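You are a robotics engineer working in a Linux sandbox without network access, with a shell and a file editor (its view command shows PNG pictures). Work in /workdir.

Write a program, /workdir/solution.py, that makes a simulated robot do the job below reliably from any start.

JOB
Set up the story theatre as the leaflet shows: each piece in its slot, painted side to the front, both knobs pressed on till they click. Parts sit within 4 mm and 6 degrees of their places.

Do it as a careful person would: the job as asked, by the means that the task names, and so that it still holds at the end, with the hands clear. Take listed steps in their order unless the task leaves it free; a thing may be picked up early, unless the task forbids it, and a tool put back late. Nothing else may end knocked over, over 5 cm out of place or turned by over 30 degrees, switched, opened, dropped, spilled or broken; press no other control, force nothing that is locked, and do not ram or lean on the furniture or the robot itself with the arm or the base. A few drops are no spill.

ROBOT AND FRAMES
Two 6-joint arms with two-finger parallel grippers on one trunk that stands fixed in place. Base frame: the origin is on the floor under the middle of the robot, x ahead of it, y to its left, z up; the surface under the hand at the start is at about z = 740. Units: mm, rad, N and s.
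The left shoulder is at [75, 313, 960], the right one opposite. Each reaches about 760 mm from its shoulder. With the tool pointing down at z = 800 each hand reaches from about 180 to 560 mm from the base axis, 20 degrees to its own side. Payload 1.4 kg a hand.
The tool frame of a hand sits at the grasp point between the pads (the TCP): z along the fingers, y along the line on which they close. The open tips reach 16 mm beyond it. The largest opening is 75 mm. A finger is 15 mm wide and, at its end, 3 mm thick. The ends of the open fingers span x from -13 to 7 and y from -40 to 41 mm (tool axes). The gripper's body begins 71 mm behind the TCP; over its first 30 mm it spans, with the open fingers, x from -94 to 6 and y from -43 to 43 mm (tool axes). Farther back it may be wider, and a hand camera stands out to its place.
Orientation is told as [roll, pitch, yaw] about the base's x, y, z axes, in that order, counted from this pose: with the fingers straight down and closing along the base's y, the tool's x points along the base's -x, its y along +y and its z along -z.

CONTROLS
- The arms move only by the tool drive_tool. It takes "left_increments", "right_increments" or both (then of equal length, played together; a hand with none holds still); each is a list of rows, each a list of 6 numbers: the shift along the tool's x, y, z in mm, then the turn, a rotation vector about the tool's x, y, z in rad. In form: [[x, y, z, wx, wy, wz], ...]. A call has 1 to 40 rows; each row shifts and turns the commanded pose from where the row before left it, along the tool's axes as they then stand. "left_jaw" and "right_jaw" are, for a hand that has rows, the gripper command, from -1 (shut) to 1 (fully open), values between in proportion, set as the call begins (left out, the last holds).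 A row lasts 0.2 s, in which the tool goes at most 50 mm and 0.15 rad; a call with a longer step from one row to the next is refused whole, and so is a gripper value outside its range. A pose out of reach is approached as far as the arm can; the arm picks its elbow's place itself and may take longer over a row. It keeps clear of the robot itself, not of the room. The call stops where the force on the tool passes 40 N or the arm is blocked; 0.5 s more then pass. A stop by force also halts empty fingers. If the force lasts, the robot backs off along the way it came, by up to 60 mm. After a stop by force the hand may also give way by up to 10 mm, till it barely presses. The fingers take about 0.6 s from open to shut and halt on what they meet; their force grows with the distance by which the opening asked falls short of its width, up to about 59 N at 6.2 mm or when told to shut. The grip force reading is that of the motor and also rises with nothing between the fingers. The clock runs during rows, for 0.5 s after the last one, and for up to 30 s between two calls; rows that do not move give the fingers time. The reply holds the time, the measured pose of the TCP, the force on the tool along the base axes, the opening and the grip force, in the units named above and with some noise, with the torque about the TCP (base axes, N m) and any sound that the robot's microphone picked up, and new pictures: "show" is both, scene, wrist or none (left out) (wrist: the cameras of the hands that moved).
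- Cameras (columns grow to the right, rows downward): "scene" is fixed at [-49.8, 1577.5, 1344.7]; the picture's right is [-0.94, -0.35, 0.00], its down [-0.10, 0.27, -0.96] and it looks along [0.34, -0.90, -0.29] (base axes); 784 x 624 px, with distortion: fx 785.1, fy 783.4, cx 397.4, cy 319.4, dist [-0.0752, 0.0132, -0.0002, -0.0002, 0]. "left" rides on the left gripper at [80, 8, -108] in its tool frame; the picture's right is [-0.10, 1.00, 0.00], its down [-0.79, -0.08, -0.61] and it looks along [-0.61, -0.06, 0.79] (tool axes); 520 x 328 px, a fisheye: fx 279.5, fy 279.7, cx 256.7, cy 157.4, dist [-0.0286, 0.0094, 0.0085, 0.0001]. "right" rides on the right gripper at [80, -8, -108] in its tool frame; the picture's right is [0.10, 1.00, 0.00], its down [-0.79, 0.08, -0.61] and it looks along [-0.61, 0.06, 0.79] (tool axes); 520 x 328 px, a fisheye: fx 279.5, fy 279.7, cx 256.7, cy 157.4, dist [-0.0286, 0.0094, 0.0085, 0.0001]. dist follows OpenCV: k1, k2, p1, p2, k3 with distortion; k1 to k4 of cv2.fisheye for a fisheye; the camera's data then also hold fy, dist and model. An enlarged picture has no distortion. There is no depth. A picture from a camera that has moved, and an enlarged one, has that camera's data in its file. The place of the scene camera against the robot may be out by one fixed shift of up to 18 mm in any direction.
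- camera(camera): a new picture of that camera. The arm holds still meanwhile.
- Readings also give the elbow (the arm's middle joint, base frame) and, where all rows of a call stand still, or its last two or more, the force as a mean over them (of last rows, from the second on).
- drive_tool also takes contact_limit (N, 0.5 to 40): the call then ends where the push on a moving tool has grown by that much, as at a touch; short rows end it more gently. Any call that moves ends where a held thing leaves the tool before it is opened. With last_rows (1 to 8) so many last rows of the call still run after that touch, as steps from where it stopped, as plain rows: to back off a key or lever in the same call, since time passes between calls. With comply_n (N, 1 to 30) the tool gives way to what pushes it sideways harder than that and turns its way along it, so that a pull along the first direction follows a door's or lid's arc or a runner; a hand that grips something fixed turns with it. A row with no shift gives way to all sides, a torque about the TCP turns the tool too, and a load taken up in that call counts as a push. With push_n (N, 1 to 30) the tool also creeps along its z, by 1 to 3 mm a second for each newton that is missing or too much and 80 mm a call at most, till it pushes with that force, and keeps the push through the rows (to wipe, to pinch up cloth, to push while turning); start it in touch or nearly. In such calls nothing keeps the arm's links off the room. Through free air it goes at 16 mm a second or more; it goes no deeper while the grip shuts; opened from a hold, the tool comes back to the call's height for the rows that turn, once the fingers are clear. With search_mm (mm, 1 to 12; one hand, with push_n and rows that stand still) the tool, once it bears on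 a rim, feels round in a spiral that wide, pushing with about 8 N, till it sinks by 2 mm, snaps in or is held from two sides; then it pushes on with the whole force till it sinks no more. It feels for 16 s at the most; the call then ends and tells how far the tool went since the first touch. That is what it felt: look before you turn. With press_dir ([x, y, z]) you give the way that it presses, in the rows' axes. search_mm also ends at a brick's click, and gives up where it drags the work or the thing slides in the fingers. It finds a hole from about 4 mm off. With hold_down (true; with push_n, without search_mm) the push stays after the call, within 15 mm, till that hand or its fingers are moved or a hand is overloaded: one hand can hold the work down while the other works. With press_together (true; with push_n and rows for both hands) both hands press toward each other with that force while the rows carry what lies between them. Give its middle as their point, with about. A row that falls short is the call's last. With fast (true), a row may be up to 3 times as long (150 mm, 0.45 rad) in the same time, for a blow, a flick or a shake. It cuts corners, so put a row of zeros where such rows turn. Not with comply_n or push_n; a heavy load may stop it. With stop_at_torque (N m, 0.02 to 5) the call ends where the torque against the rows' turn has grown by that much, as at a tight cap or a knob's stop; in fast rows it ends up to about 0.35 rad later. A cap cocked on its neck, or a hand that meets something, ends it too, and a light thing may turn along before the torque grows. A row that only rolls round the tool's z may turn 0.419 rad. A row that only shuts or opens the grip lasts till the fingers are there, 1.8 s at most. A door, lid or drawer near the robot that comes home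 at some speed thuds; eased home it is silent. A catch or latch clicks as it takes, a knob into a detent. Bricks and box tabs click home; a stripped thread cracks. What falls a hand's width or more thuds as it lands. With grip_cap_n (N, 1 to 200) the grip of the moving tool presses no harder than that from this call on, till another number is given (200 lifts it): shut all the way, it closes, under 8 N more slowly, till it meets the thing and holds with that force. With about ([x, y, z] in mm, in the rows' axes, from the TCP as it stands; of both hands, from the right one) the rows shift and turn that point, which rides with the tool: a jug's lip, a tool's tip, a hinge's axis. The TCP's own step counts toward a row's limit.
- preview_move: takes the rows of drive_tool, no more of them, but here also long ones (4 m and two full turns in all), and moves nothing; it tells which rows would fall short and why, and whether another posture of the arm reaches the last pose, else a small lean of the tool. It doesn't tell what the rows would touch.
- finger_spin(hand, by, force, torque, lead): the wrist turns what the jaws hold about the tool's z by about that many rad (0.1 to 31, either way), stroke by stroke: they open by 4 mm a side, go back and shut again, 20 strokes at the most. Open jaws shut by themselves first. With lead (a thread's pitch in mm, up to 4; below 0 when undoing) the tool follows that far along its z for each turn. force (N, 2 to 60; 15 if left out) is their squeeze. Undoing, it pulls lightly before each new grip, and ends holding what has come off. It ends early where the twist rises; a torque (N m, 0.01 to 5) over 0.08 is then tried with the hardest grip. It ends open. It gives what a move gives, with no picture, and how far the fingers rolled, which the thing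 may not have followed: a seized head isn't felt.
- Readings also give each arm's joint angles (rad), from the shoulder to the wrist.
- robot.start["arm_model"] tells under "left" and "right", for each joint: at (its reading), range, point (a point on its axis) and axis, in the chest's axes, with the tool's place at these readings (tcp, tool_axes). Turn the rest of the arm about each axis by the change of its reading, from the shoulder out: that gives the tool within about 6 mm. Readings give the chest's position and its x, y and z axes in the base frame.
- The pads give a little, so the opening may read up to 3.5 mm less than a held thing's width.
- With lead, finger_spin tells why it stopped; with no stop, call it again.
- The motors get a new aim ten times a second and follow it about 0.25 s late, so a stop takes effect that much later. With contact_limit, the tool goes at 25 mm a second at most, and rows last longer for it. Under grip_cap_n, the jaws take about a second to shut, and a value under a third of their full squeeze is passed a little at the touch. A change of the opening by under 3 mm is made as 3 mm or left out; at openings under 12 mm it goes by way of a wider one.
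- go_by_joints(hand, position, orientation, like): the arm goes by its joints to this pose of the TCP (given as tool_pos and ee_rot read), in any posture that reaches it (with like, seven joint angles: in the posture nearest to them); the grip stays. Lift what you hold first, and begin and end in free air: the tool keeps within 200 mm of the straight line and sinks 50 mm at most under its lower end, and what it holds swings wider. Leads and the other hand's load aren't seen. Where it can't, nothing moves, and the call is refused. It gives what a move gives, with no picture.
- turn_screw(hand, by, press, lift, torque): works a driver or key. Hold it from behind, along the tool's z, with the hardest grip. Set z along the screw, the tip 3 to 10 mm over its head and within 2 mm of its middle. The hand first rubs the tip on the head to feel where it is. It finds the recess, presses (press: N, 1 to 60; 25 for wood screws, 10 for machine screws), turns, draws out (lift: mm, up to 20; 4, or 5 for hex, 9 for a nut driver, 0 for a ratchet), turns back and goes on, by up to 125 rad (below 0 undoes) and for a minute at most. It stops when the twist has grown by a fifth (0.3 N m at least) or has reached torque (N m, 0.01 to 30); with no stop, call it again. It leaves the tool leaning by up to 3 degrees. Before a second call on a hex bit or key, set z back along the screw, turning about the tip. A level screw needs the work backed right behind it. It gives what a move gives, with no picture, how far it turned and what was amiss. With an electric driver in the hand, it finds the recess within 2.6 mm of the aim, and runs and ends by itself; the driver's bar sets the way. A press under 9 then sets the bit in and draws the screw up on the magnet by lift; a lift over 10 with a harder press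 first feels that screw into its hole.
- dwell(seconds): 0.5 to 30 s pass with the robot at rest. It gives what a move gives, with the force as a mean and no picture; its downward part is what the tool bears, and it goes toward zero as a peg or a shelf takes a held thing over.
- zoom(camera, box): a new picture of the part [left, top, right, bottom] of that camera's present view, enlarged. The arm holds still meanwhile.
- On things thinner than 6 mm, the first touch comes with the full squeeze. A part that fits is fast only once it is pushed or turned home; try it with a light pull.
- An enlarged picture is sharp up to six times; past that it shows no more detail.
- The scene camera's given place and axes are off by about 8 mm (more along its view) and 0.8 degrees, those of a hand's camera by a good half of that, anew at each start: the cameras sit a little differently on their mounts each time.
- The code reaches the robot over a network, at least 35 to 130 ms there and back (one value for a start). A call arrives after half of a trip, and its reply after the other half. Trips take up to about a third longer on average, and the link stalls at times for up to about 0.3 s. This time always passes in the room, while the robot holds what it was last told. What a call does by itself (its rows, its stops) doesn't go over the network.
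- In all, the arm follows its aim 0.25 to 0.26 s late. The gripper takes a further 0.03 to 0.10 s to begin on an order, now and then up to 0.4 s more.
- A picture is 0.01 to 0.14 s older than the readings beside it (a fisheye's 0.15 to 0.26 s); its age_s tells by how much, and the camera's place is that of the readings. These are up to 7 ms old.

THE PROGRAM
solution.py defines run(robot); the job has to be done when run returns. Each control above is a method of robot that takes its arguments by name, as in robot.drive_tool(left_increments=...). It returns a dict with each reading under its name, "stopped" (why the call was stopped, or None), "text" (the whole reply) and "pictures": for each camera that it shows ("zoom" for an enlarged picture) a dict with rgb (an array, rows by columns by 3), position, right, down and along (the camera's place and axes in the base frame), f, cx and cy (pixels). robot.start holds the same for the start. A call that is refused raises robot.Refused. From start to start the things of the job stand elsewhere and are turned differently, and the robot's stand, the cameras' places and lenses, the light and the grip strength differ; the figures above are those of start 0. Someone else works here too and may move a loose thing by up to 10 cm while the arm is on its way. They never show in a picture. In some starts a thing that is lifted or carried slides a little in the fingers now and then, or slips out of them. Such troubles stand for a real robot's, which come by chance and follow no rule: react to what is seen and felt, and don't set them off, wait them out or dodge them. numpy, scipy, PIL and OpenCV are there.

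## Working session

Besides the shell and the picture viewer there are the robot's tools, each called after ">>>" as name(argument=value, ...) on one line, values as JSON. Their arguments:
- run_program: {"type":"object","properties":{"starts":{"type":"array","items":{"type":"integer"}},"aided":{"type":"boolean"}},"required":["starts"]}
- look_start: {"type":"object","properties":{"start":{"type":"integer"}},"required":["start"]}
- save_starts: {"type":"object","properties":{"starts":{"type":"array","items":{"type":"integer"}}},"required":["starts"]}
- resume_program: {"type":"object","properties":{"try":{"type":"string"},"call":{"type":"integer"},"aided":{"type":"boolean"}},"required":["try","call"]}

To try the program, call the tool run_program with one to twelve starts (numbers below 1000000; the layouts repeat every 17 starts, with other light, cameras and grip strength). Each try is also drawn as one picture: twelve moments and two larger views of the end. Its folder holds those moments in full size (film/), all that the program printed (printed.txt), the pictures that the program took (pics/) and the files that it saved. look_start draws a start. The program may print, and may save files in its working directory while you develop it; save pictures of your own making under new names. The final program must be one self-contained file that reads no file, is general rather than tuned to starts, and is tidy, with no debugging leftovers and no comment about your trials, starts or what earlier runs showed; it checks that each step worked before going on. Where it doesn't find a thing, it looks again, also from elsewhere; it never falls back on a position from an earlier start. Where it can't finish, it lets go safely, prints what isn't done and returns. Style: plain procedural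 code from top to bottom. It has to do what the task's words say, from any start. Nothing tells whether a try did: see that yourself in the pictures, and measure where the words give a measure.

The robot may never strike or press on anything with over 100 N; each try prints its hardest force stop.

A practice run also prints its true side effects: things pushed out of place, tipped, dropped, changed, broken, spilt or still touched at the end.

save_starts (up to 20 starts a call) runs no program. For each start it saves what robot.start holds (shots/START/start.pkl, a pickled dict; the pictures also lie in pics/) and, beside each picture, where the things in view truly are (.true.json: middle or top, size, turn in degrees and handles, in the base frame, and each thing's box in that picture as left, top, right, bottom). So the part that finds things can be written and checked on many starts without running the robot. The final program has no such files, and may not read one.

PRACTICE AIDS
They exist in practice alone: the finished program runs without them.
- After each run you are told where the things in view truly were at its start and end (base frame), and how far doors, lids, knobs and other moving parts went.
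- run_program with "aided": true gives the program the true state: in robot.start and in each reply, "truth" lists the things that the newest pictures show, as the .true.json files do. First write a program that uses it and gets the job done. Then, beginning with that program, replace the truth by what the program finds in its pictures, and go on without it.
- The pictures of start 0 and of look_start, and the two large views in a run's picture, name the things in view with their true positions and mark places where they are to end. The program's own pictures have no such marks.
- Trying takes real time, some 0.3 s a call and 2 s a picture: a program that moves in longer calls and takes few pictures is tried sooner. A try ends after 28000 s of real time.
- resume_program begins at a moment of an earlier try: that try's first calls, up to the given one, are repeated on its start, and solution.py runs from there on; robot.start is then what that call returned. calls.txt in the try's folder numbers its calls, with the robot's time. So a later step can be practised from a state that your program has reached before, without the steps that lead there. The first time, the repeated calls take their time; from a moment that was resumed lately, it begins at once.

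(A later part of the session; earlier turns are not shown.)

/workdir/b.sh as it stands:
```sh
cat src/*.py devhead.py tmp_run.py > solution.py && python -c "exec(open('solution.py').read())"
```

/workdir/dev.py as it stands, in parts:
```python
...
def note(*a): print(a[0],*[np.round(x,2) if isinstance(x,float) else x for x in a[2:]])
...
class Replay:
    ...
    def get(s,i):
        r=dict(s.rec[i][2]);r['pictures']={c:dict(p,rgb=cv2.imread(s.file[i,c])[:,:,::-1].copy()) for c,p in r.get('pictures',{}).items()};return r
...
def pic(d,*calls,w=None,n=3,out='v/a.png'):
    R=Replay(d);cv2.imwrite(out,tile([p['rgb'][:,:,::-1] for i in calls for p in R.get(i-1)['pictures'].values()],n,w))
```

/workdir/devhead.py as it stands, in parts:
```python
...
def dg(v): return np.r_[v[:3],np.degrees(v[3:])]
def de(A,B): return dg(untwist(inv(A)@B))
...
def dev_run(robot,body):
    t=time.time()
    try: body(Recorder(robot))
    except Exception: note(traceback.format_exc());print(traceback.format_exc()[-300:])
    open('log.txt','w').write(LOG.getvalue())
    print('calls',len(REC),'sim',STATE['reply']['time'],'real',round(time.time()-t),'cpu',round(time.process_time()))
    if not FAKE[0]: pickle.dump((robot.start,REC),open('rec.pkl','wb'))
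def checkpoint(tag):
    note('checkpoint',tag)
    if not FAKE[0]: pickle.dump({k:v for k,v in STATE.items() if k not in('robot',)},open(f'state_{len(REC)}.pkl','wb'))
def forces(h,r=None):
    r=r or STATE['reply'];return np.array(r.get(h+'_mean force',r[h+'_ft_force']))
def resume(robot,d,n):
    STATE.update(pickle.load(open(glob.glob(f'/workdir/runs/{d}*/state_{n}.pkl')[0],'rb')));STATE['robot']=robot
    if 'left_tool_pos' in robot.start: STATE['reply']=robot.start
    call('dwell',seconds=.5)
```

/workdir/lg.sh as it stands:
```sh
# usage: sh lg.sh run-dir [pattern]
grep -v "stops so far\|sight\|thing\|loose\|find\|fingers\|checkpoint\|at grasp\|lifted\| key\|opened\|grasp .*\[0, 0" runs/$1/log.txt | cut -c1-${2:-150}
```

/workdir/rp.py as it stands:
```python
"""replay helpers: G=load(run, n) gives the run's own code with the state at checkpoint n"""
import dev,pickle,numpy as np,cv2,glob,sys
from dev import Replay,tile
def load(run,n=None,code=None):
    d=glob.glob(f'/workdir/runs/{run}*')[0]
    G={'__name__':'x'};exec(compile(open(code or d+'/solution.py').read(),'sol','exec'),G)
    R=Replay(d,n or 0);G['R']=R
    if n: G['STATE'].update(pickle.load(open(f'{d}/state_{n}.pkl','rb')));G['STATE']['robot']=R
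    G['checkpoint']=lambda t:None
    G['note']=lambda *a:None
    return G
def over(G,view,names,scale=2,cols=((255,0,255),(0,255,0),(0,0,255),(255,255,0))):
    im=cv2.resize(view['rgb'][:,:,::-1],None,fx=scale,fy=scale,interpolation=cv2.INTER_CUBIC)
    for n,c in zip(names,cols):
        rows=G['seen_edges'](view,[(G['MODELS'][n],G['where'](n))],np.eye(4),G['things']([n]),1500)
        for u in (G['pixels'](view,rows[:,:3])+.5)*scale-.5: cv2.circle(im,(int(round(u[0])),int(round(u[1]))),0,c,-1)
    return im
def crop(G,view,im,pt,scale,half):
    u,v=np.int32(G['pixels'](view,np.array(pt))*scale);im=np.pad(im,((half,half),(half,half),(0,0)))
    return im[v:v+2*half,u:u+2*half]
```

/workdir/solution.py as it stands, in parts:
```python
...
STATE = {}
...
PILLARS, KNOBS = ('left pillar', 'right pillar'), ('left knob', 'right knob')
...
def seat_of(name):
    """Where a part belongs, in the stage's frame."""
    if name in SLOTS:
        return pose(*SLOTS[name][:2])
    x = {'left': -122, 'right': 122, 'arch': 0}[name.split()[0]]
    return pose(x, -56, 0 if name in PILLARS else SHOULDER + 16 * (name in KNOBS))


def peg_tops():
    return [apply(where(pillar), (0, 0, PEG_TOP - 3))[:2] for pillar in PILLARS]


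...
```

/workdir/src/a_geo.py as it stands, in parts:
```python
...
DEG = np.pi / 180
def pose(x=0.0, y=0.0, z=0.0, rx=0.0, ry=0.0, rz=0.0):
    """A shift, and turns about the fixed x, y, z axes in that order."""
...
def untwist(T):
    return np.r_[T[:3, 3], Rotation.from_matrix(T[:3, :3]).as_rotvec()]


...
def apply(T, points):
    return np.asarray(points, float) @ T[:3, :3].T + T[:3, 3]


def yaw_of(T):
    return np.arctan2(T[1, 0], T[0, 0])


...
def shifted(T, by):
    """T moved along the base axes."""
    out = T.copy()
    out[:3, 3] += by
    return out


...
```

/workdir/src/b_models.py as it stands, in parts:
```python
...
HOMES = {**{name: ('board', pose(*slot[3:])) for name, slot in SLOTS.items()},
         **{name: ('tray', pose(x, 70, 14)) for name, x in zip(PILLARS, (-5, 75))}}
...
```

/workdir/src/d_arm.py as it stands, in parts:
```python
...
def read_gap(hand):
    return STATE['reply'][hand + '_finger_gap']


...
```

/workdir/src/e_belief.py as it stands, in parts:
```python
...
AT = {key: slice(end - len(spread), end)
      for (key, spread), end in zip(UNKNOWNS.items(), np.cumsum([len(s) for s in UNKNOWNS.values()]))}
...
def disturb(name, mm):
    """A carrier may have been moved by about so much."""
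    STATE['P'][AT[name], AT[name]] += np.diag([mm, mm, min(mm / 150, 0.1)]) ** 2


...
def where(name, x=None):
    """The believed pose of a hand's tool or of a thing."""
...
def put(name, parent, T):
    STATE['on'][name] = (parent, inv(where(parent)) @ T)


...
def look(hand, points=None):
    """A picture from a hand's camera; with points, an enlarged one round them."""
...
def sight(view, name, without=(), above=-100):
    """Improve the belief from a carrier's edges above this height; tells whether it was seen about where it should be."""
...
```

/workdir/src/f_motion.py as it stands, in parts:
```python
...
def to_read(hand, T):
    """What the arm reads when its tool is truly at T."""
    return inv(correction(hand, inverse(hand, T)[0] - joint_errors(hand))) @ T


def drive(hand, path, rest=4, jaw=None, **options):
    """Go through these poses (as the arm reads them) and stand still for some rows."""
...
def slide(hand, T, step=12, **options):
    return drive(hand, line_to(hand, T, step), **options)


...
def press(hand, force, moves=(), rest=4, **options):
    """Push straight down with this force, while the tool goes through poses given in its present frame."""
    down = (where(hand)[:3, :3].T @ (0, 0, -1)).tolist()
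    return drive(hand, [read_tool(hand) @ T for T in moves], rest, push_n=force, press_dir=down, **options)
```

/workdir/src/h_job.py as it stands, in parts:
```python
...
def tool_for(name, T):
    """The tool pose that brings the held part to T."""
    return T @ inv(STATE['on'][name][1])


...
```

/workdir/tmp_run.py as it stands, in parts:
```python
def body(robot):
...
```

```bash
cd /workdir && cat > t25.py <<'E'
from rp import *
G=load('024_start53');g=type('G',(),{'__getattr__':lambda s,k:G[k]})()
R=G['R'];ims=[];cnt=[0]
_m=G['sight_held']
def sight_held(views,name):
    _m(views,name);cnt[0]+=1
    T=[t for r in R.rec[R.i-2:R.i] for t in r[2].get('truth',[])]
    k=min((t for t in T if 'knob' in t['name']),key=lambda t:-t['centre'][2]);a=[t for t in T if 'arch' in t['name']][0]
    p=min((t for t in T if 'pillar' in t['name']),key=lambda t:t['centre'][1])
    print(R.i,len(views),'knob',g.apply(g.where(name),(0,0,11))-k['centre'],'arch',g.apply(g.where('arch'),(0,0,20))-a['centre'],round(g.yaw_of(g.where('arch'))/g.DEG,1),a['yaw'],'pil',g.apply(g.where('right pillar'),(0,0,69))-p['centre'],p['tilt'],'local',g.apply(G['STATE']['on'][name][1],(0,0,11)))
    if cnt[0]==1: print([v['T'][:3,3]-g.where(name)[:3,3] for v in views],g.where('right')[:3,:3])
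G['sight_held']=sight_held
try: g.body(R)
except Exception as e: print(e)
E
python3 t25.py
```

```text
5 2 knob [  0.95 -10.4    0.1 ] arch [ 4.94 -9.64  0.  ] 91.1 93.0 pil [-1.91 -9.84 -0.02] 0 local [-1.26 -0.39  7.8 ]
[array([-65.96,  -6.99, 131.89]), array([-211.56,  187.18,  192.32])] [[-0.99 -0.02 -0.11]
 [-0.02  1.    0.01]
 [ 0.11  0.01 -0.99]]
17 2 knob [ -0.02 -10.4    0.07] arch [  4.2  -10.08   0.  ] 90.9 93.0 pil [ -3.09 -10.27  -0.02] 0 local [-0.88 -0.52  8.22]
28 2 knob [ -0.67 -10.98   0.77] arch [  3.8 -10.4   0. ] 90.9 93.0 pil [ -3.46 -10.6   -0.02] 0 local [-0.51 -0.54  7.94]
42 2 knob [ -0.99 -10.86   1.16] arch [  3.42 -11.06   0.  ] 90.7 93.0 pil [ -4.28 -11.25  -0.02] 0 local [-0.46 -0.5   7.58]
53 2 knob [ -1.7  -11.11   0.86] arch [  3.19 -10.79   0.  ] 90.7 93.0 pil [ -4.57 -10.98  -0.02] 0 local [ 0.   -0.26  7.27]
67 2 knob [ -2.02 -11.9    0.92] arch [  3.27 -11.22   0.  ] 90.8 93.0 pil [ -3.18 -11.41  -0.02] 0 local [ 0.16 -0.27  7.72]
80 2 knob [ -1.81 -11.94   0.51] arch [  3.55 -10.4    0.  ] 91.0 94.0 pil [ -3.61 -11.6   -0.02] 0 local [-0.73 -0.42  8.41]
92 2 knob [ -1.9  -10.62   1.04] arch [  3.11 -10.91   0.  ] 90.8 93.0 pil [ -3.3  -11.1   -0.02] 0 local [ 0.01 -0.22  7.53]
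105 2 knob [-2.12 -9.73  0.64] arch [  2.86 -10.35   0.  ] 90.8 93.0 pil [ -3.63 -10.54  -0.02] 0 local [-0.33 -0.47  6.25]
119 2 knob [-2.74 -9.84  1.31] arch [  3.24 -10.1    0.  ] 90.9 94.0 pil [ -4.13 -11.29  -0.02] 0 local [ 0.02 -0.36  6.38]
133 2 knob [ -2.57 -10.77   1.02] arch [  4.18 -11.09  -1.  ] 91.8 95.0 pil [ -1.32 -10.27  -0.02] 2 local [ 0.09 -0.11  6.12]
145 2 knob [ -1.64 -11.03  -0.16] arch [ 4.25 -9.48  0.  ] 91.0 94.0 pil [ -3.81 -10.67  -0.02] 0 local [-1.24 -0.34  7.74]
159 2 knob [-1.46 -9.95  1.24] arch [ 3.25 -9.79  0.  ] 91.0 94.0 pil [ -3.81 -10.99  -0.02] 0 local [-0.11 -0.36  6.76]
171 2 knob [-2.83 -9.69  0.8 ] arch [ 3.27 -9.84  0.  ] 91.0 94.0 pil [ -3.92 -11.03  -0.02] 0 local [ 0.21 -0.26  5.71]
183 2 knob [ -3.3  -10.12   1.8 ] arch [  3.2  -10.05   0.  ] 91.0 94.0 pil [ -3.98 -11.24  -0.02] 0 local [ 0.4  -0.14  5.3 ]
196 2 knob [-3.3  -9.62  1.53] arch [  3.3  -10.48   0.  ] 91.0 94.0 pil [ -3.74 -10.67  -0.02] 0 local [0.15 0.23 5.54]
207 2 knob [ -2.37 -11.     1.64] arch [  3.32 -10.4    0.  ] 91.0 94.0 pil [ -3.88 -11.59  -0.02] 0 local [ 0.52 -0.32  5.76]
219 2 knob [ -2.77 -10.15   1.69] arch [  3.04 -10.49   0.  ] 91.0 94.0 pil [ -3.96 -10.69  -0.02] 0 local [ 0.55 -0.33  5.89]
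229 2 knob [ -1.81 -10.19   1.68] arch [  3.71 -10.21   0.  ] 91.1 94.0 pil [ -3.27 -11.4   -0.02] 0 local [-0.06 -0.21  5.91]
240 2 knob [ -1.65 -10.82   1.01] arch [  3.58 -10.11   0.  ] 91.1 94.0 pil [ -3.35 -11.3   -0.02] 0 local [ 0.32 -0.34  5.87]
253 2 knob [ -2.55 -10.62   1.98] arch [  3.4  -10.87   0.  ] 91.1 94.0 pil [ -3.47 -11.06  -0.02] 0 local [ 0.19 -0.34  5.91]
```

```bash
cd /workdir && cat > t26.py <<'E'
from rp import *
import re
for d in sorted(glob.glob('runs/022*')):
    L=open(d+'/log.txt').read()
    m=re.findall(r'\[(\d+)\] checkpoint done arch',L)
    if not m: continue
    G=load(d[5:],None);g=type('G',(),{'__getattr__':lambda s,k:G[k]})()
E
cat > t26.py <<'E'
import re,glob,pickle
from solution import *
for d in sorted(glob.glob('runs/022*')):
    L=open(d+'/log.txt').read()
    m=re.findall(r'\[(\d+)\] checkpoint done arch',L)
    if not m: continue
    STATE.update(pickle.load(open(f'{d}/state_{m[-1]}.pkl','rb')))
    print(d,[p-(where('stage')@seat_of(k))[:2,3] for p,k in zip(peg_tops(),KNOBS)],'pecks',len(re.findall(r'over -?1',L[L.index('done arch'):])))
E
python3 t26.py
```

```text
runs/022_start51 [array([ 2.16, -0.35]), array([0.89, 1.78])] pecks 2
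runs/022_start52 [array([0.76, 2.91]), array([1.13, 2.54])] pecks 5
runs/022_start53 [array([1.41, 0.52]), array([4.37, 0.8 ])] pecks 24
runs/022_start55 [array([0.62, 0.37]), array([0.77, 0.1 ])] pecks 2
runs/022_start56 [array([0.91, 1.52]), array([ 1.63, -0.73])] pecks 2
runs/022_start57 [array([0.75, 0.78]), array([ 2.44, -0.24])] pecks 2
runs/022_start58 [array([2.76, 1.69]), array([2.48, 1.11])] pecks 8
runs/022_start59 [array([ 2.88, -0.38]), array([1.81, 1.43])] pecks 9
runs/022_start60 [array([2.44, 0.38]), array([2.67, 0.2 ])] pecks 13
runs/022_start62 [array([0.06, 9.11]), array([0.66, 6.25])] pecks 27
```

```bash
cd /workdir && grep -h "^\[[0-9]*\] knob" runs/022*/log.txt | awk '{print}' | cut -c1-110 | head -90; sh lg.sh 022_start54 140 | awk '/pillar/{f=1} f' | head -60
```

```text
[615] knob 6 [-3.06 -1.35  0.37 -0.05  1.18  0.16] [-2.45 -4.56  8.08] None
[648] knob 6 [-1.74  0.32  1.71 -0.02  0.36  0.08] [-1.16 -0.15  8.34] None
[649] knob 10 [-0.99 -0.16  0.41 -0.03  0.36  0.19] [ 3.17  2.14 11.89] None
[628] knob 6 [-2.38 -1.27  1.24 -0.23  0.7  -0.01] [1.16 4.29 8.47] None
[661] knob 6 [-1.49 -0.17  2.18  0.16  0.38  0.25] [-1.34  1.07  8.46] None
[662] knob 10 [-1.55  0.03  0.96 -0.1   0.37  0.21] [-2.   -0.53 11.41] None
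[964] knob 6 [ 0.85  2.24  2.58  0.77 -0.26 -0.07] [2.27 1.2  7.95] None
[965] knob 10 [ 1.33  1.82  1.98  0.65 -0.06 -0.15] [-0.6  -0.64 11.91] None
[966] knob 14 [-0.4   1.04  1.33  0.13 -0.18  0.16] [ 0.14 -1.6  15.25] None
[967] knob 18 [ 0.31  1.69 -0.02  0.33 -0.18 -0.03] [-0.5  -1.32 18.49] None
[708] knob 6 [-0.6   0.2   2.08  0.1   0.31 -0.24] [3.85 5.5  8.19] None
[709] knob 10 [-0.9   0.75  0.96  0.35  0.65 -0.3 ] [ 2.62  3.76 12.1 ] None
[710] knob 14 [-1.29  0.11 -0.46  0.29  0.56 -0.07] [ 1.07  1.63 15.89] None
[744] knob 6 [-0.94  1.08  1.63  0.18  0.26  0.41] [2.39 0.62 8.85] None
[745] knob 10 [-0.99  1.35  1.2   0.11  0.12  0.28] [ 0.41 -0.14 11.1 ] None
[746] knob 14 [-1.52  0.49  0.8   0.29  0.59 -0.06] [ 2.93  0.17 15.74] None
[747] knob 18 [-0.52  0.92 -0.52  0.35  0.49 -0.19] [ 0.26 -0.26 18.61] None
[576] knob 6 [-1.79  3.44  1.69  0.86  0.58  0.03] [0.79 2.   8.16] None
[577] knob 10 [-2.45  3.4   0.22  0.97  0.76 -0.09] [-0.64 -1.05 10.56] None
[606] knob 6 [-0.67 -1.68  2.03 -0.37  0.03  0.03] [-0.3  -0.66  7.4 ] None
[607] knob 10 [ 0.29 -0.53  1.05 -0.53 -0.02  0.11] [ 2.38  1.3  11.96] None
[844] knob 6 [-0.29  0.84  2.09  0.27 -0.05 -0.39] [1.36 0.79 7.55] None
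[845] knob 10 [-0.35  0.52  0.23  0.33  0.11 -0.35] [ 1.01  0.77 12.38] None
[874] knob 6 [-2.15 -0.56  2.19 -0.3   0.32  0.71] [ 1.2  -0.58  8.75] None
[875] knob 10 [-1.53 -1.2   1.84 -0.03  0.51  0.09] [ 0.13 -1.13 11.4 ] None
[876] knob 14 [-1.17  0.27  0.74 -0.14  0.52 -0.29] [ 0.75  0.33 14.85] None
[629] knob 6 [-6.33  3.63  0.29  0.85  1.44 -0.08] [-0.3  -1.65  8.19] None
[630] knob 10 [-2.29  2.17 -0.88  0.41  0.83 -0.03] [-0.81 -1.87 10.47] None
[676] knob 6 [-1.91  0.6   2.41  0.21  0.66  0.28] [0.31 0.88 8.43] None
[677] knob 10 [-1.6   0.69  1.94  0.16  0.51  0.13] [-1.03 -0.92 12.  ] None
[678] knob 14 [-1.18  0.78  0.75  0.01  0.09  0.16] [-0.31 -0.22 15.47] None
[801] knob 6 [-5.79  0.07  1.06  0.    2.01  0.04] [-1.5  -2.79  6.43] None
[802] knob 10 [-7.92  0.39 -1.58 -0.1   2.02  0.1 ] [-1.1  -1.92 12.09] None
[857] knob 6 [-2.32 -1.07  2.12 -0.45  0.55  0.38] [ 0.36 -0.02  8.54] None
[858] knob 10 [-2.37 -1.    1.95 -0.63  0.72 -0.33] [ 1.05  0.47 11.48] None
[859] knob 14 [-1.13 -1.74  0.6  -0.34  0.44 -0.22] [ 0.44 -0.86 15.48] None
[668] knob 6 [-6.57 -0.4   0.06 -0.1   2.18 -0.14] [-2.78 -7.82  8.31] None
[669] knob 10 [-6.2  -0.23 -0.46 -0.12  1.64 -0.03] [-0.88 -2.92 11.57] None
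[670] knob 14 [-6.19 -0.5  -1.51 -0.12  1.42 -0.03] [-0.81 -2.56 15.32] None
[671] knob 18 [-6.   -0.04 -3.09 -0.03  1.67 -0.16] [-0.72 -2.12 18.51] None
[672] knob 22 [-5.16  0.82 -7.37  0.01  1.57 -0.2 ] [-1.09 -2.84 21.34] None
[886] knob 6 [ 0.66  1.47  2.09  0.23  0.01 -0.09] [-1.59 -1.5   8.05] None
[887] knob 10 [-0.23  0.97  0.68  0.33  0.07  0.08] [ 0.72  0.56 10.97] None
[704] knob 6 [-1.94 -1.67  0.16 -0.76  0.54  0.05] [ 0.1  -6.33  8.42] None
[705] knob 10 [-1.68 -2.85  0.42 -0.85  0.68  0.01] [-0.94 -5.02 10.46] None
[706] knob 14 [ 0.14 -4.55 -1.04 -1.45 -0.25 -0.16] [-1.3  -3.96 15.37] None
[707] knob 18 [ 1.39 -3.94 -2.21 -1.4  -0.6  -0.25] [ 0.45 -4.9  18.47] None
[708] knob 22 [ 3.18 -2.78 -5.27 -0.91 -1.28 -0.04] [-0.85 -5.16 21.77] None
[709] knob 26 [ 2.92 -3.37 -8.17 -1.21 -0.69  0.03] [-0.23 -5.86 26.59] None
[710] knob 29 [ 1.92 -3.65 -8.93 -1.25 -0.62  0.07] [ 0.05 -5.6  30.99] None
[713] knob 6 [-5.31  6.77  3.86  3.44  2.54  0.92] [-1.52  0.1   8.57] None
[714] knob 10 [-3.57  4.51  3.35  1.66  0.95 -0.18] [-0.61 -2.2  11.82] None
[715] knob 14 [-2.4   0.04  2.96 -0.06  0.36 -0.22] [-1.02 -4.5  15.03] None
[716] knob 18 [-0.32 -1.71  2.66 -0.54  0.43 -0.32] [-0.41 -7.81 18.66] None
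[717] knob 22 [ 1.72 -1.25 -1.28 -0.49 -1.05 -0.14] [-0.39 -4.81 21.56] None
[718] knob 26 [ 1.99 -3.23 -2.16 -1.32 -0.61  0.05] [-0.16 -7.32 27.06] None
[719] knob 29 [ 1.69 -5.36 -2.47 -1.81 -0.63  0.12] [-0.79 -6.9  30.22] None
[722] knob 6 [-4.13  5.55  2.23  3.02  1.95  0.96] [ 0.27 -2.    8.31] None
[723] knob 10 [-1.72  3.62  1.87  1.18  0.7  -0.13] [-0.31 -3.03 11.91] None
[724] knob 14 [-1.07  0.95  1.64 -0.01  0.16 -0.38] [ 1.11 -5.98 15.11] None
[725] knob 18 [ 0.84 -0.69  0.44 -0.52 -0.3  -0.28] [-0.31 -7.59 18.28] None
[726] knob 22 [ 2.8  -0.92 -2.02 -0.32 -0.65  0.18] [-0.57 -8.01 22.03] None
[727] knob 26 [ 1.88 -4.36 -3.63 -1.37 -0.68  0.07] [-0.23 -7.35 27.02] None
[728] knob 29 [ 1.75 -6.72 -4.2  -2.64 -0.8  -0.13] [ 0.61 -6.   30.28] None
[734] knob 6 [-2.73  7.59  2.46  4.17  1.27  0.05] [ 0.22 -0.95  9.48] None
[735] knob 10 [ 0.67  5.55  1.93  1.69  0.17 -0.01] [ 3.45 -4.51 11.26] None
[736] knob 14 [ 1.32  1.6   1.48  0.33 -0.39 -0.11] [ 0.26 -5.54 15.23] None
[737] knob 18 [ 2.53 -2.08  0.81 -0.96 -0.73  0.01] [-0.46 -5.51 18.69] None
[738] knob 22 [ 3.28 -4.12 -1.86 -1.43 -0.89  0.21] [-0.29 -5.64 21.55] None
[739] knob 26 [ 3.01 -8.63 -4.47 -2.89 -1.02  0.12] [ 0.81 -3.87 25.59] None
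[740] knob 29 [  3.02 -11.28  -5.49  -3.73  -1.12   0.21] [ 1.44 -1.1  29.54] None
[520] grasp right left pillar [0.29, -36, 0.0, 0.45, 0.38]
[528] shut 21.1 [-0.96 -0.13  0.77  0.03 -0.16 -0.06]
[535] wider r stage 6 0.58 0.56 [ 1.46  0.84 -0.  ]
[535] wider r stage 3 0.58 0.59 [-1.39 -0.69  0.  ]
[535] wider lz stage 6 0.69 0.82 [ 0.27 -1.34 -0.  ]
[535] measured left pillar [ 3.16 -8.84 45.89 -1.51  0.11  0.6 ] 
[539] corner (-1, 1) 10.52 [3.59 4.43 0.53]
[551] measured left pillar [ -0.27   2.2   13.58 -11.93  -3.21  -1.22] 
[551]   true [0.57 0.33 0.01]
[555] pressed [ 0.36  3.12  0.39  0.87 -0.13 -0.38] [-4.57 -9.78  7.37] None
[557] measured left pillar [ 0.01  1.34  0.65  0.09  0.09 -0.65] 
[561] placed left pillar [-0.15  1.37  0.51  0.68  0.2  -1.03] [0.51 0.51]
[561] grasp right right pillar [0.42, -12, 0.0, 0.43, 0.42]
[567] wider r tray 6 0.72 0.79 [ 0.19 -0.12 -0.  ]
[567] wider r tray 3 0.72 0.73 [-0.46  0.58  0.  ]
[569] shut 21.1 [-1.32  0.57  0.71 -0.01 -0.14  0.01]
[575] measured right pillar [-0.08  1.21 48.38  1.26  0.02 -0.6 ] 
[578] corner (1, 1) 10.52 [3.32 2.31 1.17]
[590] measured right pillar [  0.37   2.05   8.13 -13.38   4.34   0.18] 
[590]   true [ 0.63  0.96 -5.66]
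[595] wider r stage 6 0.33 0.41 [ 1.41 -1.71  0.01]
[595] wider r stage 3 0.33 0.4 [-3.99  4.25  0.03]
[595] wider lz stage 6 0.33 0.35 [2.12 1.56 0.  ]
[595] wider lz stage 3 0.33 0.32 [-3.56 -0.42  0.04]
[595] TROUBLE the stage is not where it had been
[602] measured right pillar [-3.12  2.49 47.85 -0.05  1.34  0.68] 
[605] corner (1, 1) 10.52 [2.63 3.75 1.35]
[618] measured right pillar [  0.7    2.29   8.84 -15.19   4.67   0.4 ] 
[618]   true [ 0.4   1.12 -5.1 ]
[623] wider r stage 6 0.34 0.38 [ 1.33 -2.46  0.02]
[623] wider r stage 3 0.34 0.32 [-3.92  3.77  0.04]
[623] wider lz stage 6 0.27 0.32 [ 3.45  1.68 -0.  ]
[623] wider lz stage 3 0.27 0.28 [ 0.16 -5.6  -0.01]
[623] TROUBLE the stage is not where it had been
[626] wider l tray 6 0.7 0.7 [ 0.01 -0.31  0.  ]
[626] wider l tray 3 0.7 0.69 [-1.56  8.93 -0.  ]
[631] measured right pillar [ 0.39  0.91 50.32  0.18 -0.29 -0.19] 
[635] corner (1, 1) 10.52 [2.81 3.61 0.73]
[647] measured right pillar [  0.52   2.2    8.65 -15.15   4.18   0.33] 
[647]   true [ 0.46  1.21 -5.24]
[652] wider r stage 6 0.37 0.34 [ 1.46 -1.32 -0.  ]
[652] wider r stage 3 0.37 0.37 [-1.64  6.64 -0.01]
[652] wider lz stage 6 0.33 0.33 [2.9  3.51 0.01]
[652] wider lz stage 3 0.33 0.34 [-0.24 -1.26  0.  ]
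[652] TROUBLE the stage is not where it had been
[660] measured right pillar [-1.41  5.01 47.38  0.67 -0.23  0.25] 
[664] corner (1, 1) 10.52 [2.81 3.25 0.78]
[677] measured right pillar [  1.01   2.24   8.05 -14.84   4.02   0.42] 
[677]   true [-0.06  1.08 -5.8 ]
[682] wider r stage 6 0.31 0.37 [ 2.63 -1.86  0.01]
[682] wider r stage 3 0.31 0.38 [ 0.12  6.31 -0.01]
[682] wider lz stage 6 0.39 0.41 [0.84 1.33 0.  ]
[682] wider lz stage 3 0.39 0.37 [-1.27  0.32  0.01]
[682] TROUBLE the stage is not where it had been
[690] measured right pillar [-0.    1.98 46.69 -0.18  0.34  1.24] 
[694] corner (1, 1) 10.52 [3.76 3.96 0.38]
[706] measured right pillar [  1.26   2.51   9.12 -15.14   4.31   0.58] 
[706]   true [-0.23  0.87 -4.78]
[711] wider r stage 6 0.33 0.36 [ 1.35 -2.18  0.01]
[711] wider r stage 3 0.33 0.36 [-0.8   6.59 -0.01]
```

```bash
cd /workdir && grep -n "backdrop\|lifted" runs/022_start61/log.txt | head -30 | cut -c1-150; ls runs/022_start61/*.pkl; grep -n -B12 -A3 "40 N\|force" runs/022_start61/log.txt | grep -v "stops so far" | head -50 | cut -c1-200
```

```text
71:[56] lifted [ 0.32  0.04 -3.89] 7.4 None
116:[96] lifted [-0.33  0.33 -3.11] 7.4 None
163:[140] lifted [ 0.07  0.86 -3.72] 7.0 None
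206:[182] lifted [ 0.15  0.2  -3.73] 7.0 None
276:[236] lifted [ 0.31  0.92 -3.51] 7.0 None
350:[277] lifted [ 0.62  0.49 -3.99] 7.0 None
414:[310] grasp left backdrop [0.24, -12, 0.0, 0.3, 0.24]
418:[313] thing backdrop 0.91 [ 0.01  0.01  0.06 -0.02 -0.02 -0.06]
422:[316] thing backdrop 1.0 [-0.   -0.    0.13 -0.02  0.09 -0.  ]
428:[319] lifted [ 0.59  0.25 -4.95] 7.4 None
429:[319] checkpoint taken backdrop
502:[338] checkpoint taken backdrop
503:[339] thing backdrop 0.49 [-2.33 -1.61 -2.12 -1.55  1.77  1.23]
504:[339] thing backdrop 0.94 [-17.89  -0.23 -14.21  -0.24  13.92  -0.2 ]
518:[346] TROUBLE the backdrop cannot be handed over
519:[346] checkpoint seek backdrop
546:[352] fallen backdrop 0.77 [401.89 125.52 770.39] [0.   0.01 1.  ]
554:[355] thing backdrop 0.93 [0.01 0.75 0.33 1.75 0.9  0.45]
561:[357] thing backdrop 0.97 [-0.82  0.51 -0.49  0.86 -0.03 -0.08]
567:[360] lifted [ 2.05  0.65 -4.32] 7.4 None
568:[360] checkpoint taken backdrop
569:[361] thing backdrop 1.0 [-0.52 -0.01  0.49 -0.02  0.26  0.01]
581:[367] TROUBLE the backdrop cannot be handed over
582:[367] checkpoint seek backdrop
607:[373] fallen backdrop 0.55 [404.29 117.6  761.73] [ 0.   -0.01  1.  ]
615:[376] thing backdrop 0.88 [ 1.41 -0.86  0.61 -1.38 -1.51  0.  ]
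623:[379] thing backdrop 0.86 [ 2.46 -0.85  1.26 -1.33 -2.19 -0.22]
629:[382] lifted [ 1.91 -0.64 -4.17] 7.4 None
630:[382] checkpoint taken backdrop
631:[383] thing backdrop 0.94 [-1.02  0.72  5.46  0.11  1.35 -0.39]
runs/022_start61/rec.pkl
runs/022_start61/state_103.pkl
runs/022_start61/state_131.pkl
runs/022_start61/state_140.pkl
runs/022_start61/state_147.pkl
runs/022_start61/state_173.pkl
runs/022_start61/state_182.pkl
runs/022_start61/state_189.pkl
runs/022_start61/state_213.pkl
runs/022_start61/state_56.pkl
runs/022_start61/state_60.pkl
runs/022_start61/state_85.pkl
runs/022_start61/state_96.pkl
238-[213] sight rz stage 0.93
239-[213] thing barn 0.95 [ 0.13 -0.07 -0.13 -0.33  0.23  0.01]
240-[213] placed barn [-0.25  0.42 -0.04 -0.1  -0.11  0.29] [-0.04 -0.04]
241-[213] checkpoint done barn
242-[213] grasp left gate [0.4, -18, 0.0, 0.16, 0.42]
243-[213] way board 3 15.29
244-[213] pinch left [  0.   -45.    25.27  23.49  -0.   178.46] 8 40.0 3 3
245-[216] sight l board 0.91
246-[218] sight l board 0.91
247-[219] over [ 0.09  0.92 -0.48 -0.11  0.12  0.03]
248-[221] sight l board 0.88
249-[221] in [-0.43 -1.25  0.57 -0.07  0.12 -0.03] None
251:[221]    TEXT stopped in row 1 (left hand): the force on the tool passed its limit at 40 N (the readings are from after the stop); the commanded pose is now the measured one
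252-[222] pinched 7.0
254-[223] slid [ 0.96  1.42  1.35  0.38  0.02 -0.54] [-3.25 -1.52  0.46] None
257-[226] sight l board 0.92
258-[226] sight l stage 0.0
259-[226] sight l tray 0.0
260-[226] now [373.58 400.49 -87.73] [371.96 411.49 -85.26]
261-[226] grasp left gate [0.4, -18, 0.0, 0.16, 0.42]
264-[229] sight l board 0.92
265-[229] thing gate 0.83 [-0.1  -0.12 -0.05  0.03  0.02  0.76]
269-[233] sight l board 0.89
270-[233] thing gate 0.87 [-0.01  0.07 -0.01 -0.05  0.03  0.26]
272-[234] at grasp [ 0.32 -0.1   0.26 -0.3  -0.07 -0.3 ]
274-[235] shut 7.0 [ 0.07 -0.44  0.67  0.05 -0.17 -0.3 ]
276-[236] lifted [ 0.31  0.92 -3.51] 7.0 None
277-[236] checkpoint taken gate
281-[241] sight l stage 0.91
282-[241] sight rz stage 0.94
283-[241] thing gate 0.83 [ 0.42  0.27 -0.04 -0.03  0.08 -0.12]
284-[241] measured gate [-4.15 -0.19 46.45 -0.06  1.02  0.17] 
285-[241] checkpoint above gate
287-[243] sight l stage 0.95
292-[247] corner (-1, 1) 18.0 [3.64 2.57 1.19]
294-[248]  key [3.5 2.8] [ 4.1   1.8  -1.33] [-17.95  -6.09  -0.95] [-0.81  0.42  2.26] None
296-[249]  key [3.5 2.8] [ 3.92  2.23 -2.6 ] [-17.94  -6.1   -0.84] [-1.85  0.83  4.42] None
298-[250]  key [3.5 2.8] [ 3.92  2.23 -2.6 ] [-17.94  -6.1   -0.84] [-2.67  0.94  4.6 ] None
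300-[251]  key [-6.5  2.8] [ 1.96  2.61 -2.51] [-18.38  -8.07   0.04] [ 6.35 -3.35  4.99] None
302-[252]  key [-13.94   2.8 ] [-2.17  1.41 -4.11] [-18.11  -8.61  -0.42] [ 2.6  -3.71  2.18] None
304-[253]  key [-13.94   2.8 ] [-2.2   1.82 -4.57] [-17.97  -3.16  -0.13] [-5.71  0.61  3.72] None
306-[254]  key [-13.94  -4.43] [-2.97  0.92 -4.48] [-19.29  -2.72   0.25] [-5.5  -1.72  3.63] None
308-[255]  key [-13.94 -10.3 ] [-3.47  0.18 -4.51] [-20.38  -2.6    0.57] [-8.92 -1.    3.33] None
310-[256]  key [-13.94 -15.08] [-3.81 -1.39 -4.85] [-21.14  -2.58   0.88] [-9.29 -0.15  3.5 ] None
311-[258] sight l stage 0.96
312-[258] sight rz stage 0.94
313-[258] thing gate 0.95 [-0.16 -0.31 -0.05 -0.1  -0.07  0.03]
314-[258] measured gate [ -0.71   3.61   9.34 -21.42  -2.72   0.68] 
315-[258]   true [-0.12  1.35 -3.94]
317-[259]  key [ -6.97 -15.08] [ 0.19  0.79 -4.66] [-12.44  -1.38   0.41] [ 4.05 -1.71  7.01] None
```

```bash
cd /workdir && grep "grasp .* knob\|TROUBLE" runs/022_start{51,52,53,55,56,57,58,59,60}/log.txt | cut -c10-120; python3 - <<'E'
import glob,re,pickle,numpy as np
for d in sorted(glob.glob('runs/022*')):
    L=open(d+'/log.txt').read();s,rec=pickle.load(open(d+'/rec.pkl','rb'))
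    out=[]
    for n,name in re.findall(r'\[(\d+)\] checkpoint taken (.*)',L)[:11]:
        n=int(n);h='left' if 'left_increments' in rec[n-1][1] else 'right'
        out.append(f"{name[:2]} {rec[n-1][2][h+'_tool_pos'][2]-rec[n-2][2][h+'_tool_pos'][2]:.0f}/{rec[n-1][2].get(h+'_mean force',[0,0,0])[2]:.1f}")
    print(d[-2:],' '.join(out))
E
```

```text
start51/log.txt:[588] grasp right left knob [0.23, -30, 3.0, 0.4, 0.4]
start51/log.txt:[618] grasp right right knob [0.39, -12, 0.0, 0.39, 0.39]
start52/log.txt:[553] grasp right left knob [0.39, -12, 0.0, 0.39, 0.39]
start52/log.txt:[571] TROUBLE the left knob cannot be handed over
start52/log.txt:[571] grasp right left knob [0.41, -12, 0.0, 0.39, 0.39]
start52/log.txt:[630] grasp right right knob [0.4, -12, 0.0, 0.39, 0.4]
start53/log.txt:[616] grasp right left knob [0.23, -30, 3.0, 0.4, 0.4]
start53/log.txt:[629] TROUBLE no place for the left camera
start53/log.txt:[630] TROUBLE no place for the left camera
start53/log.txt:[631] TROUBLE no place for the left camera
start53/log.txt:[632] TROUBLE no place for the left camera
start53/log.txt:[633] TROUBLE no place for the left camera
start53/log.txt:[634] TROUBLE no place for the left camera
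start53/log.txt:[635] TROUBLE no place for the left camera
start53/log.txt:[636] TROUBLE no place for the left camera
start53/log.txt:[645] grasp right right knob [0.39, -12, 0.0, 0.39, 0.39]
start53/log.txt:[761] TROUBLE the right knob does not go into its place
start53/log.txt:[771] TROUBLE the right knob cannot be handed over
start53/log.txt:[771] grasp right right knob [0.46, -12, 0.0, 0.39, 0.38]
start53/log.txt:[896] TROUBLE the right knob does not go into its place
start53/log.txt:[906] TROUBLE the right knob cannot be handed over
start53/log.txt:[906] grasp right right knob [0.51, -6, 0.0, 0.4, 0.39]
start53/log.txt:[970] grasp right left knob [0.23, -30, 3.0, 0.4, 0.4]
start53/log.txt:[983] TROUBLE no place for the left camera
start53/log.txt:[984] TROUBLE no place for the left camera
start53/log.txt:[986] TROUBLE no place for the left camera
start53/log.txt:[987] TROUBLE no place for the left camera
start53/log.txt:[988] TROUBLE no place for the left camera
start53/log.txt:[989] TROUBLE no place for the left camera
start53/log.txt:[990] TROUBLE no place for the left camera
start53/log.txt:[991] TROUBLE no place for the left camera
start55/log.txt:[641] grasp right left knob [0.35, -18, 0.0, 0.38, 0.38]
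start55/log.txt:[659] TROUBLE the left knob cannot be handed over
start55/log.txt:[659] grasp right left knob [0.38, -18, 0.0, 0.39, 0.37]
start55/log.txt:[676] TROUBLE the left knob cannot be handed over
start55/log.txt:[676] grasp right left knob [0.42, -18, 0.0, 0.38, 0.38]
start55/log.txt:[713] grasp right right knob [0.39, -12, 0.0, 0.39, 0.39]
start56/log.txt:[547] grasp right left knob [0.26, -24, 3.0, 0.41, 0.41]
start56/log.txt:[580] grasp right right knob [0.38, -12, 0.0, 0.39, 0.38]
start57/log.txt:[800] grasp right left knob [0.36, -18, 0.0, 0.38, 0.38]
start57/log.txt:[818] TROUBLE the left knob cannot be handed over
start57/log.txt:[818] grasp right left knob [0.39, -18, 0.0, 0.39, 0.38]
start57/log.txt:[847] grasp right right knob [0.39, -12, 0.0, 0.39, 0.39]
start58/log.txt:[551] grasp right left knob [0.22, -30, 3.0, 0.4, 0.39]
start58/log.txt:[632] grasp right right knob [0.39, -12, 0.0, 0.39, 0.39]
start59/log.txt:[728] grasp right left knob [0.22, -30, 3.0, 0.4, 0.39]
start59/log.txt:[805] grasp right right knob [0.39, -12, 0.0, 0.39, 0.39]
start60/log.txt:[641] grasp right left knob [0.2, -36, 3.0, 0.4, 0.4]
start60/log.txt:[675] grasp right right knob [0.39, -12, 0.0, 0.39, 0.39]
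start60/log.txt:[805] TROUBLE the right knob does not go into its place
start60/log.txt:[815] TROUBLE the right knob cannot be handed over
start60/log.txt:[815] grasp right right knob [0.45, -12, 0.0, 0.39, 0.39]
start60/log.txt:[833] TROUBLE the right knob cannot be handed over
start60/log.txt:[833] grasp right right knob [0.49, -12, 0.0, 0.39, 0.37]
start60/log.txt:[850] TROUBLE the right knob cannot be handed over
start60/log.txt:[850] grasp right right knob [0.49, -6, 0.0, 0.4, 0.37]
51 ha 27/-3.6 du 28/-4.0 sh 27/-4.2 ba 27/-4.1 ga 26/-4.0 tr 28/-3.5 ba 25/-5.1 le 27/-3.9 ri 26/-3.8 le 24/-4.2 ri 25/-4.2
52 ha 24/-3.7 du 28/-4.1 sh 23/-4.1 ba 28/-2.5 ga 28/-4.0 tr 30/-3.9 ba 24/-5.0 le 26/-3.8 ri 27/-3.7 le 26/-4.5 ri 25/-4.0
53 ha 27/-3.4 du 28/-3.8 sh 30/-3.4 ba 26/-3.8 ga 26/-3.7 tr 27/-3.4 ba 25/-4.7 le 26/-3.6 ri 27/-3.7 le 25/-4.5 ri 26/-3.6
54 ha 20/-4.5 du 28/-3.7 du 27/-4.0 sh 27/-3.5 ba 28/-3.8 ga 28/-3.4 tr 27/-3.9 ba 25/-5.0 le 27/-3.5 ri 28/-3.5 le 29/-4.7
55 ha 26/-4.0 du 28/-4.0 sh 27/-3.7 ba 28/-3.8 ga 27/-4.0 tr 24/-3.6 ba 25/-3.8 le 27/-3.8 ri 27/-3.8 le 25/-4.0 ri 24/-4.4
56 ha 28/-3.6 du 28/-3.9 sh 27/-3.6 ba 27/-3.9 ga 27/-3.5 tr 28/-3.4 ba 26/-4.2 le 26/-3.7 ri 26/-3.8 le 24/-3.6 ri 26/-3.9
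57 ha 28/-3.6 du 29/-3.9 sh 27/-3.6 ba 28/-3.4 ga 27/-3.7 tr 27/-3.8 ba 24/-5.0 le 27/-3.3 ri 27/-3.7 le 24/-3.9 ri 27/-3.8
58 ha 29/-4.1 du 29/-3.8 sh 31/-3.6 ba 28/-4.0 ga 27/-3.8 tr 27/-3.3 ba 27/-5.1 le 25/-3.8 ri 29/-3.6 le 28/-4.8 ri 24/-3.6
59 ha 28/-3.6 du 26/-3.8 sh 27/-4.0 ba 24/-4.0 ga 27/-3.8 tr 26/-3.6 ba 25/-4.7 le 27/-3.7 ri 28/-3.9 le 25/-4.3 ri 26/-4.2
60 ha 28/-3.8 du 28/-3.6 sh 30/-4.0 ba 28/-3.9 ga 28/-3.7 tr 28/-4.1 ba 25/-4.2 le 27/-2.7 ri 27/-3.9 le 25/-4.7 ri 24/-4.2Traceback (most recent call last):
  File "<stdin>", line 7, in <module>
KeyError: 'right_tool_pos'
```

```bash
cd /workdir && sed -n 428,503p runs/022_start61/log.txt | grep -v "stops so far" | cut -c1-170 | head -50; python3 - <<'E'
import pickle
s,rec=pickle.load(open('runs/022_start61/rec.pkl','rb'))
print(len(rec))
E
ls runs/022_start61 | grep -c state; sed -n 315,324p runs/022_start61/calls.txt | cut -c1-200
```

```text
[319] lifted [ 0.59  0.25 -4.95] 7.4 None
[319] checkpoint taken backdrop
[326] wider l stage 6 0.21 0.21 [ 0.09 -0.27 -0.  ]
[326] wider l stage 3 0.21 0.21 [-18.68 -24.25  -0.03]
[326] sight l stage 0.21
[326] wider rz stage 6 0.16 0.18 [-0.07  0.06 -0.  ]
[326] wider rz stage 3 0.16 0.23 [ 7.8  25.41 -0.06]
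[326] sight rz stage 0.16
[326] TROUBLE the stage is not where it had been
[328] wider r board 6 0.15 0.15 [-0.18  0.29 -0.  ]
[328] wider r board 3 0.15 0.15 [ -6.63 -16.55   0.  ]
[328] sight r board 0.15
[328] sight r tray 0.0
[328] wider r stage 6 0.19 0.18 [-2.51 -0.58 -0.01]
[328] wider r stage 3 0.19 0.22 [ 5.66 16.96  0.02]
[328] sight r stage 0.19
[328] find r stage []
[330] wider r board 6 0.16 0.17 [-0.15  0.35  0.  ]
[330] wider r board 3 0.16 0.15 [ -5.23 -13.97   0.01]
[330] sight r board 0.16
[330] sight r tray 0.0
[330] wider r stage 6 0.21 0.2 [-2.83 -0.04  0.04]
[330] wider r stage 3 0.21 0.17 [ 3.96 16.99  0.01]
[330] sight r stage 0.21
[330] find r stage []
[332] wider r board 6 0.07 0.14 [0.07 0.51 0.  ]
[332] wider r board 3 0.07 0.13 [ -3.64 -20.48  -0.  ]
[332] sight r board 0.07
[332] wider r tray 6 0.11 0.12 [-0.31 -2.07 -0.  ]
[332] wider r tray 3 0.11 0.13 [ -9.35 -21.77  -0.06]
[332] sight r tray 0.11
[332] wider r stage 6 0.17 0.23 [-8.86  7.46  0.02]
[332] wider r stage 3 0.17 0.25 [-2.65 32.58 -0.05]
[332] sight r stage 0.17
[332] find r stage []
[334] sight r board 0.0
[334] wider r tray 6 0.14 0.26 [-0.51 -4.73 -0.02]
[334] wider r tray 3 0.14 0.28 [-17.18 -19.16  -0.08]
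[334] sight r tray 0.14
[334] wider r stage 6 0.24 0.25 [-7.4   3.16 -0.02]
[334] wider r stage 3 0.24 0.28 [ 1.69 22.13 -0.04]
[334] sight r stage 0.24
[334] find r stage []
[336] wider r board 6 0.12 0.16 [-0.72  0.73  0.  ]
[336] wider r board 3 0.12 0.13 [20.06  6.85  0.03]
[336] sight r board 0.12
[336] wider r tray 6 0.1 0.18 [ 0.86 -3.83 -0.01]
[336] wider r tray 3 0.1 0.24 [-12.23 -17.53  -0.07]
[336] sight r tray 0.1
[336] wider r stage 6 0.18 0.2 [ 4.99 -1.16  0.01]
584
12
315 641.8 s drive_tool
316 641.9 s camera
317 643.6 s drive_tool
318 645.3 s drive_tool
319 648.9 s drive_tool
320 655.0 s drive_tool
321 659.0 s drive_tool
322 661.1 s drive_tool
323 663.1 s drive_tool
324 668.6 s drive_tool
```

```bash
cd /workdir && cat > tmp_run.py <<'E'


def body(robot):
    resume(robot,'022_start61',213)
    hand,name='left','backdrop'
    STATE['x'][AT['board']]=373.58,400.49,-87.73*DEG
    for n in('gate','tree'): STATE['on'][n]=('stage',seat_of(n))
    disturb('board',3);sight(look(hand),'board')
    put(name,hand,where(name));STATE['width'][hand]=read_gap(hand)+1
    home=where(name);views=[]
    def truth(tag):
        v=look(hand);T=REC[-1][2].get('truth',[])
        checkpoint(tag)
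        note(tag,de(home,where(name)),[(t['name'][:14],t['centre'],t['tilt']) for t in T if 'board' in t['name'] or 'backdrop' in t['name']],forces(hand))
    truth('start')
    slide(hand,shifted(where(hand),(0,0,30)),3);truth('plain')
    for off in (pose(),pose(y=3),pose(y=-3),pose(rx=2*DEG),pose(rx=-2*DEG),pose(x=4)):
      for rock in (0,1):
        slide(hand,tool_for(name,shifted(home,(0,0,1))),3)
        if where(name)[2,3]-home[2,3]>6:
            press(hand,4,rest=10,search_mm=4)
        disturb('board',2);sight(look(hand),'board');home=where('board')@HOMES[name][1]
        truth('down')
        if where(name)[2,3]-home[2,3]>6: return
        base=where(name)@off
        if rock: drive(hand,[to_read(hand,tool_for(name,base@pose(z=z,rx=3*DEG*math.sin(z*np.pi/6)))) for z in np.arange(1.5,36.1,1.5)])
        else: slide(hand,tool_for(name,base),3);slide(hand,tool_for(name,base@pose(z=30)),3)
        truth(f'LIFT {rock} {dg(untwist(off))}')


def run(robot):
    dev_run(robot, body)
E
sh b.sh
```

```text
(no output)
```

>>> resume_program(try="022_start61", call=318, aided=true)

```text
start 61: the program ran to its end; ended at 671 s after 9 calls; force stops 1, the hardest at 40 N; side effects: theatre backdrop is still touched; picture: runs/026_start61/film.png
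truly, at the start (base frame, mm): theatre stage middle [380.0, 89.0, 751.0], turned 34.0 degrees; toy sheep middle [312.0, 553.0, 767.0], turned -105.0 degrees; toy duck middle [292.0, 478.0, 766.0], turned -105.0 degrees; toy hare middle [273.0, 406.0, 773.0], turned -105.0 degrees; apple tree middle [382.0, 543.0, 797.0], turned -105.0 degrees; meadow gate middle [360.0, 461.0, 774.0], turned -105.0 degrees; toy barn middle [338.0, 379.0, 788.0], turned -105.0 degrees; meadow backdrop middle [515.0, 420.0, 812.0], turned -105.0 degrees; left stage curtain middle [450.0, 489.0, 810.0], turned -105.0 degrees; right stage curtain middle [425.0, 393.0, 810.0], turned -105.0 degrees; stage arch middle [411.0, -134.0, 766.0], turned 0.0 degrees; stage pillar middle [481.0, -209.0, 829.0], turned -90.0 degrees; stage pillar middle [481.0, -289.0, 829.0], turned -90.0 degrees; round knob middle [333.0, -178.0, 757.0], turned 28.0 degrees; round knob middle [341.0, -289.0, 757.0], turned -90.0 degrees; scenery board middle [404.0, 450.0, 748.0], turned -105.0 degrees
truly, at the end (base frame, mm): theatre stage middle [352.0, 104.0, 751.0], turned -93.0 degrees; toy sheep middle [339.0, 153.0, 773.0], turned -93.0 degrees; toy duck middle [336.0, 103.0, 772.0], turned -92.0 degrees; toy hare middle [333.0, 56.0, 779.0], turned -93.0 degrees; apple tree middle [378.0, 170.0, 804.0], turned -93.0 degrees; meadow gate middle [374.0, 105.0, 780.0], turned -93.0 degrees; toy barn middle [370.0, 37.0, 794.0], turned -93.0 degrees; meadow backdrop middle [511.0, 388.0, 813.0], turned -90.0 degrees; left stage curtain middle [430.0, 438.0, 810.0], turned -90.0 degrees; right stage curtain middle [430.0, 338.0, 810.0], turned -90.0 degrees; stage arch middle [411.0, -134.0, 766.0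], turned 0.0 degrees; stage pillar middle [481.0, -209.0, 829.0], turned -90.0 degrees; stage pillar middle [481.0, -289.0, 829.0], turned -90.0 degrees; round knob middle [333.0, -178.0, 757.0], turned 28.0 degrees; round knob middle [341.0, -289.0, 757.0], turned -90.0 degrees; scenery board middle [395.0, 388.0, 748.0], turned -90.0 degrees
calls 9 sim 670.6 real 41 cpu 2
```

```bash
cd /workdir && grep -v "stops so far" runs/026_start61/log.txt | cut -c1-260; python3 -c "
from dev import *
pic('runs/026_start61',3,5,9,w=400)"
```

```text
[2] sight l board 0.73
[3] checkpoint start
[3] start [0. 0. 0. 0. 0. 0.] [('meadow backdro', [510.0, 388.0, 813.0], 0), ('scenery board', [395.0, 388.0, 748.0], 0)] [3.79 1.39 3.89]
[5] checkpoint plain
[5] plain [ 0.53  0.05 23.57 -0.18 -0.11  0.06] [('meadow backdro', [510.0, 388.0, 817.0], 0), ('scenery board', [395.0, 388.0, 748.0], 0)] [ 0.69  0.56 -5.13]
[6]    TEXT the left tool went since the first touch: [2.6, 0.6, 0.0]
[8] sight l board 0.98
[9] checkpoint down
[9] down [-0.49  1.6  18.83 -0.66  0.21 -0.21] [('meadow backdro', [511.0, 388.0, 813.0], 1), ('scenery board', [395.0, 388.0, 748.0], 0)] [-1.87 -0.49  5.55]
```

View /workdir/v/a.png

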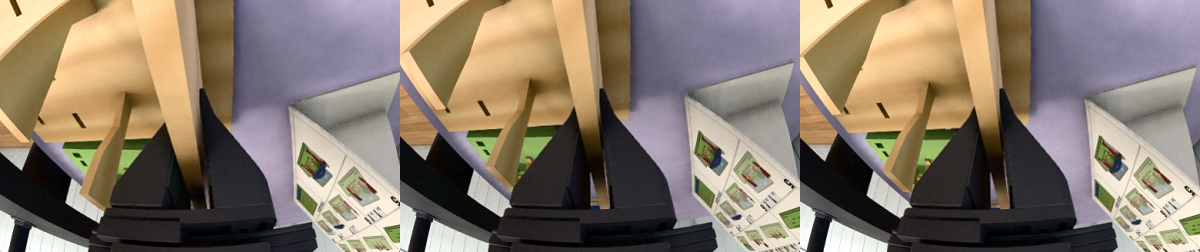

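```bash
cd /workdir && cat > t27.py <<'E'
from rp import *
G=load('026_start61',5);g=type('G',(),{'__getattr__':lambda s,k:G[k]})()
R=G['R'];R.i=4;G['note']=lambda *a:print(*[x for x in a if not isinstance(x,dict)])
v=g.look('left');b=g.where('backdrop');g.sight(v,'board');g.sight_held([v],'backdrop');print(g.de(b,g.where('backdrop')))
cv2.imwrite('v/a.png',over(G,v,['backdrop'],2))
E
python3 t27.py; grep -h "thing" runs/02[0-2]*/log.txt | python3 -c "
import sys,re
for l in sys.stdin:
    m=re.search(r'thing (.*) ([\d.]+) \[(.*)\]',l)
    v=[float(x) for x in m[3].split()]
    if float(m[2])>.7 and (abs(v[2])>8 or abs(v[4])>8): print(l,end='')
" | head -30; grep -c "has slid\|has slipped" runs/02[02]*/log.txt | grep -v ":0"
```

```text
sight board 0.9016697588126159
thing backdrop 0.8666666666666667 [ 1.24 -2.83 -3.87 -2.82 -0.83  0.51]
[ 1.31 -2.46 -4.32 -2.76 -0.87  0.38]
runs/020_start43/log.txt:2Traceback (most recent call last):
  File "<string>", line 5, in <module>
    v=[float(x) for x in m[3].split()]
                         ~^^^
TypeError: 'NoneType' object is not subscriptable
```

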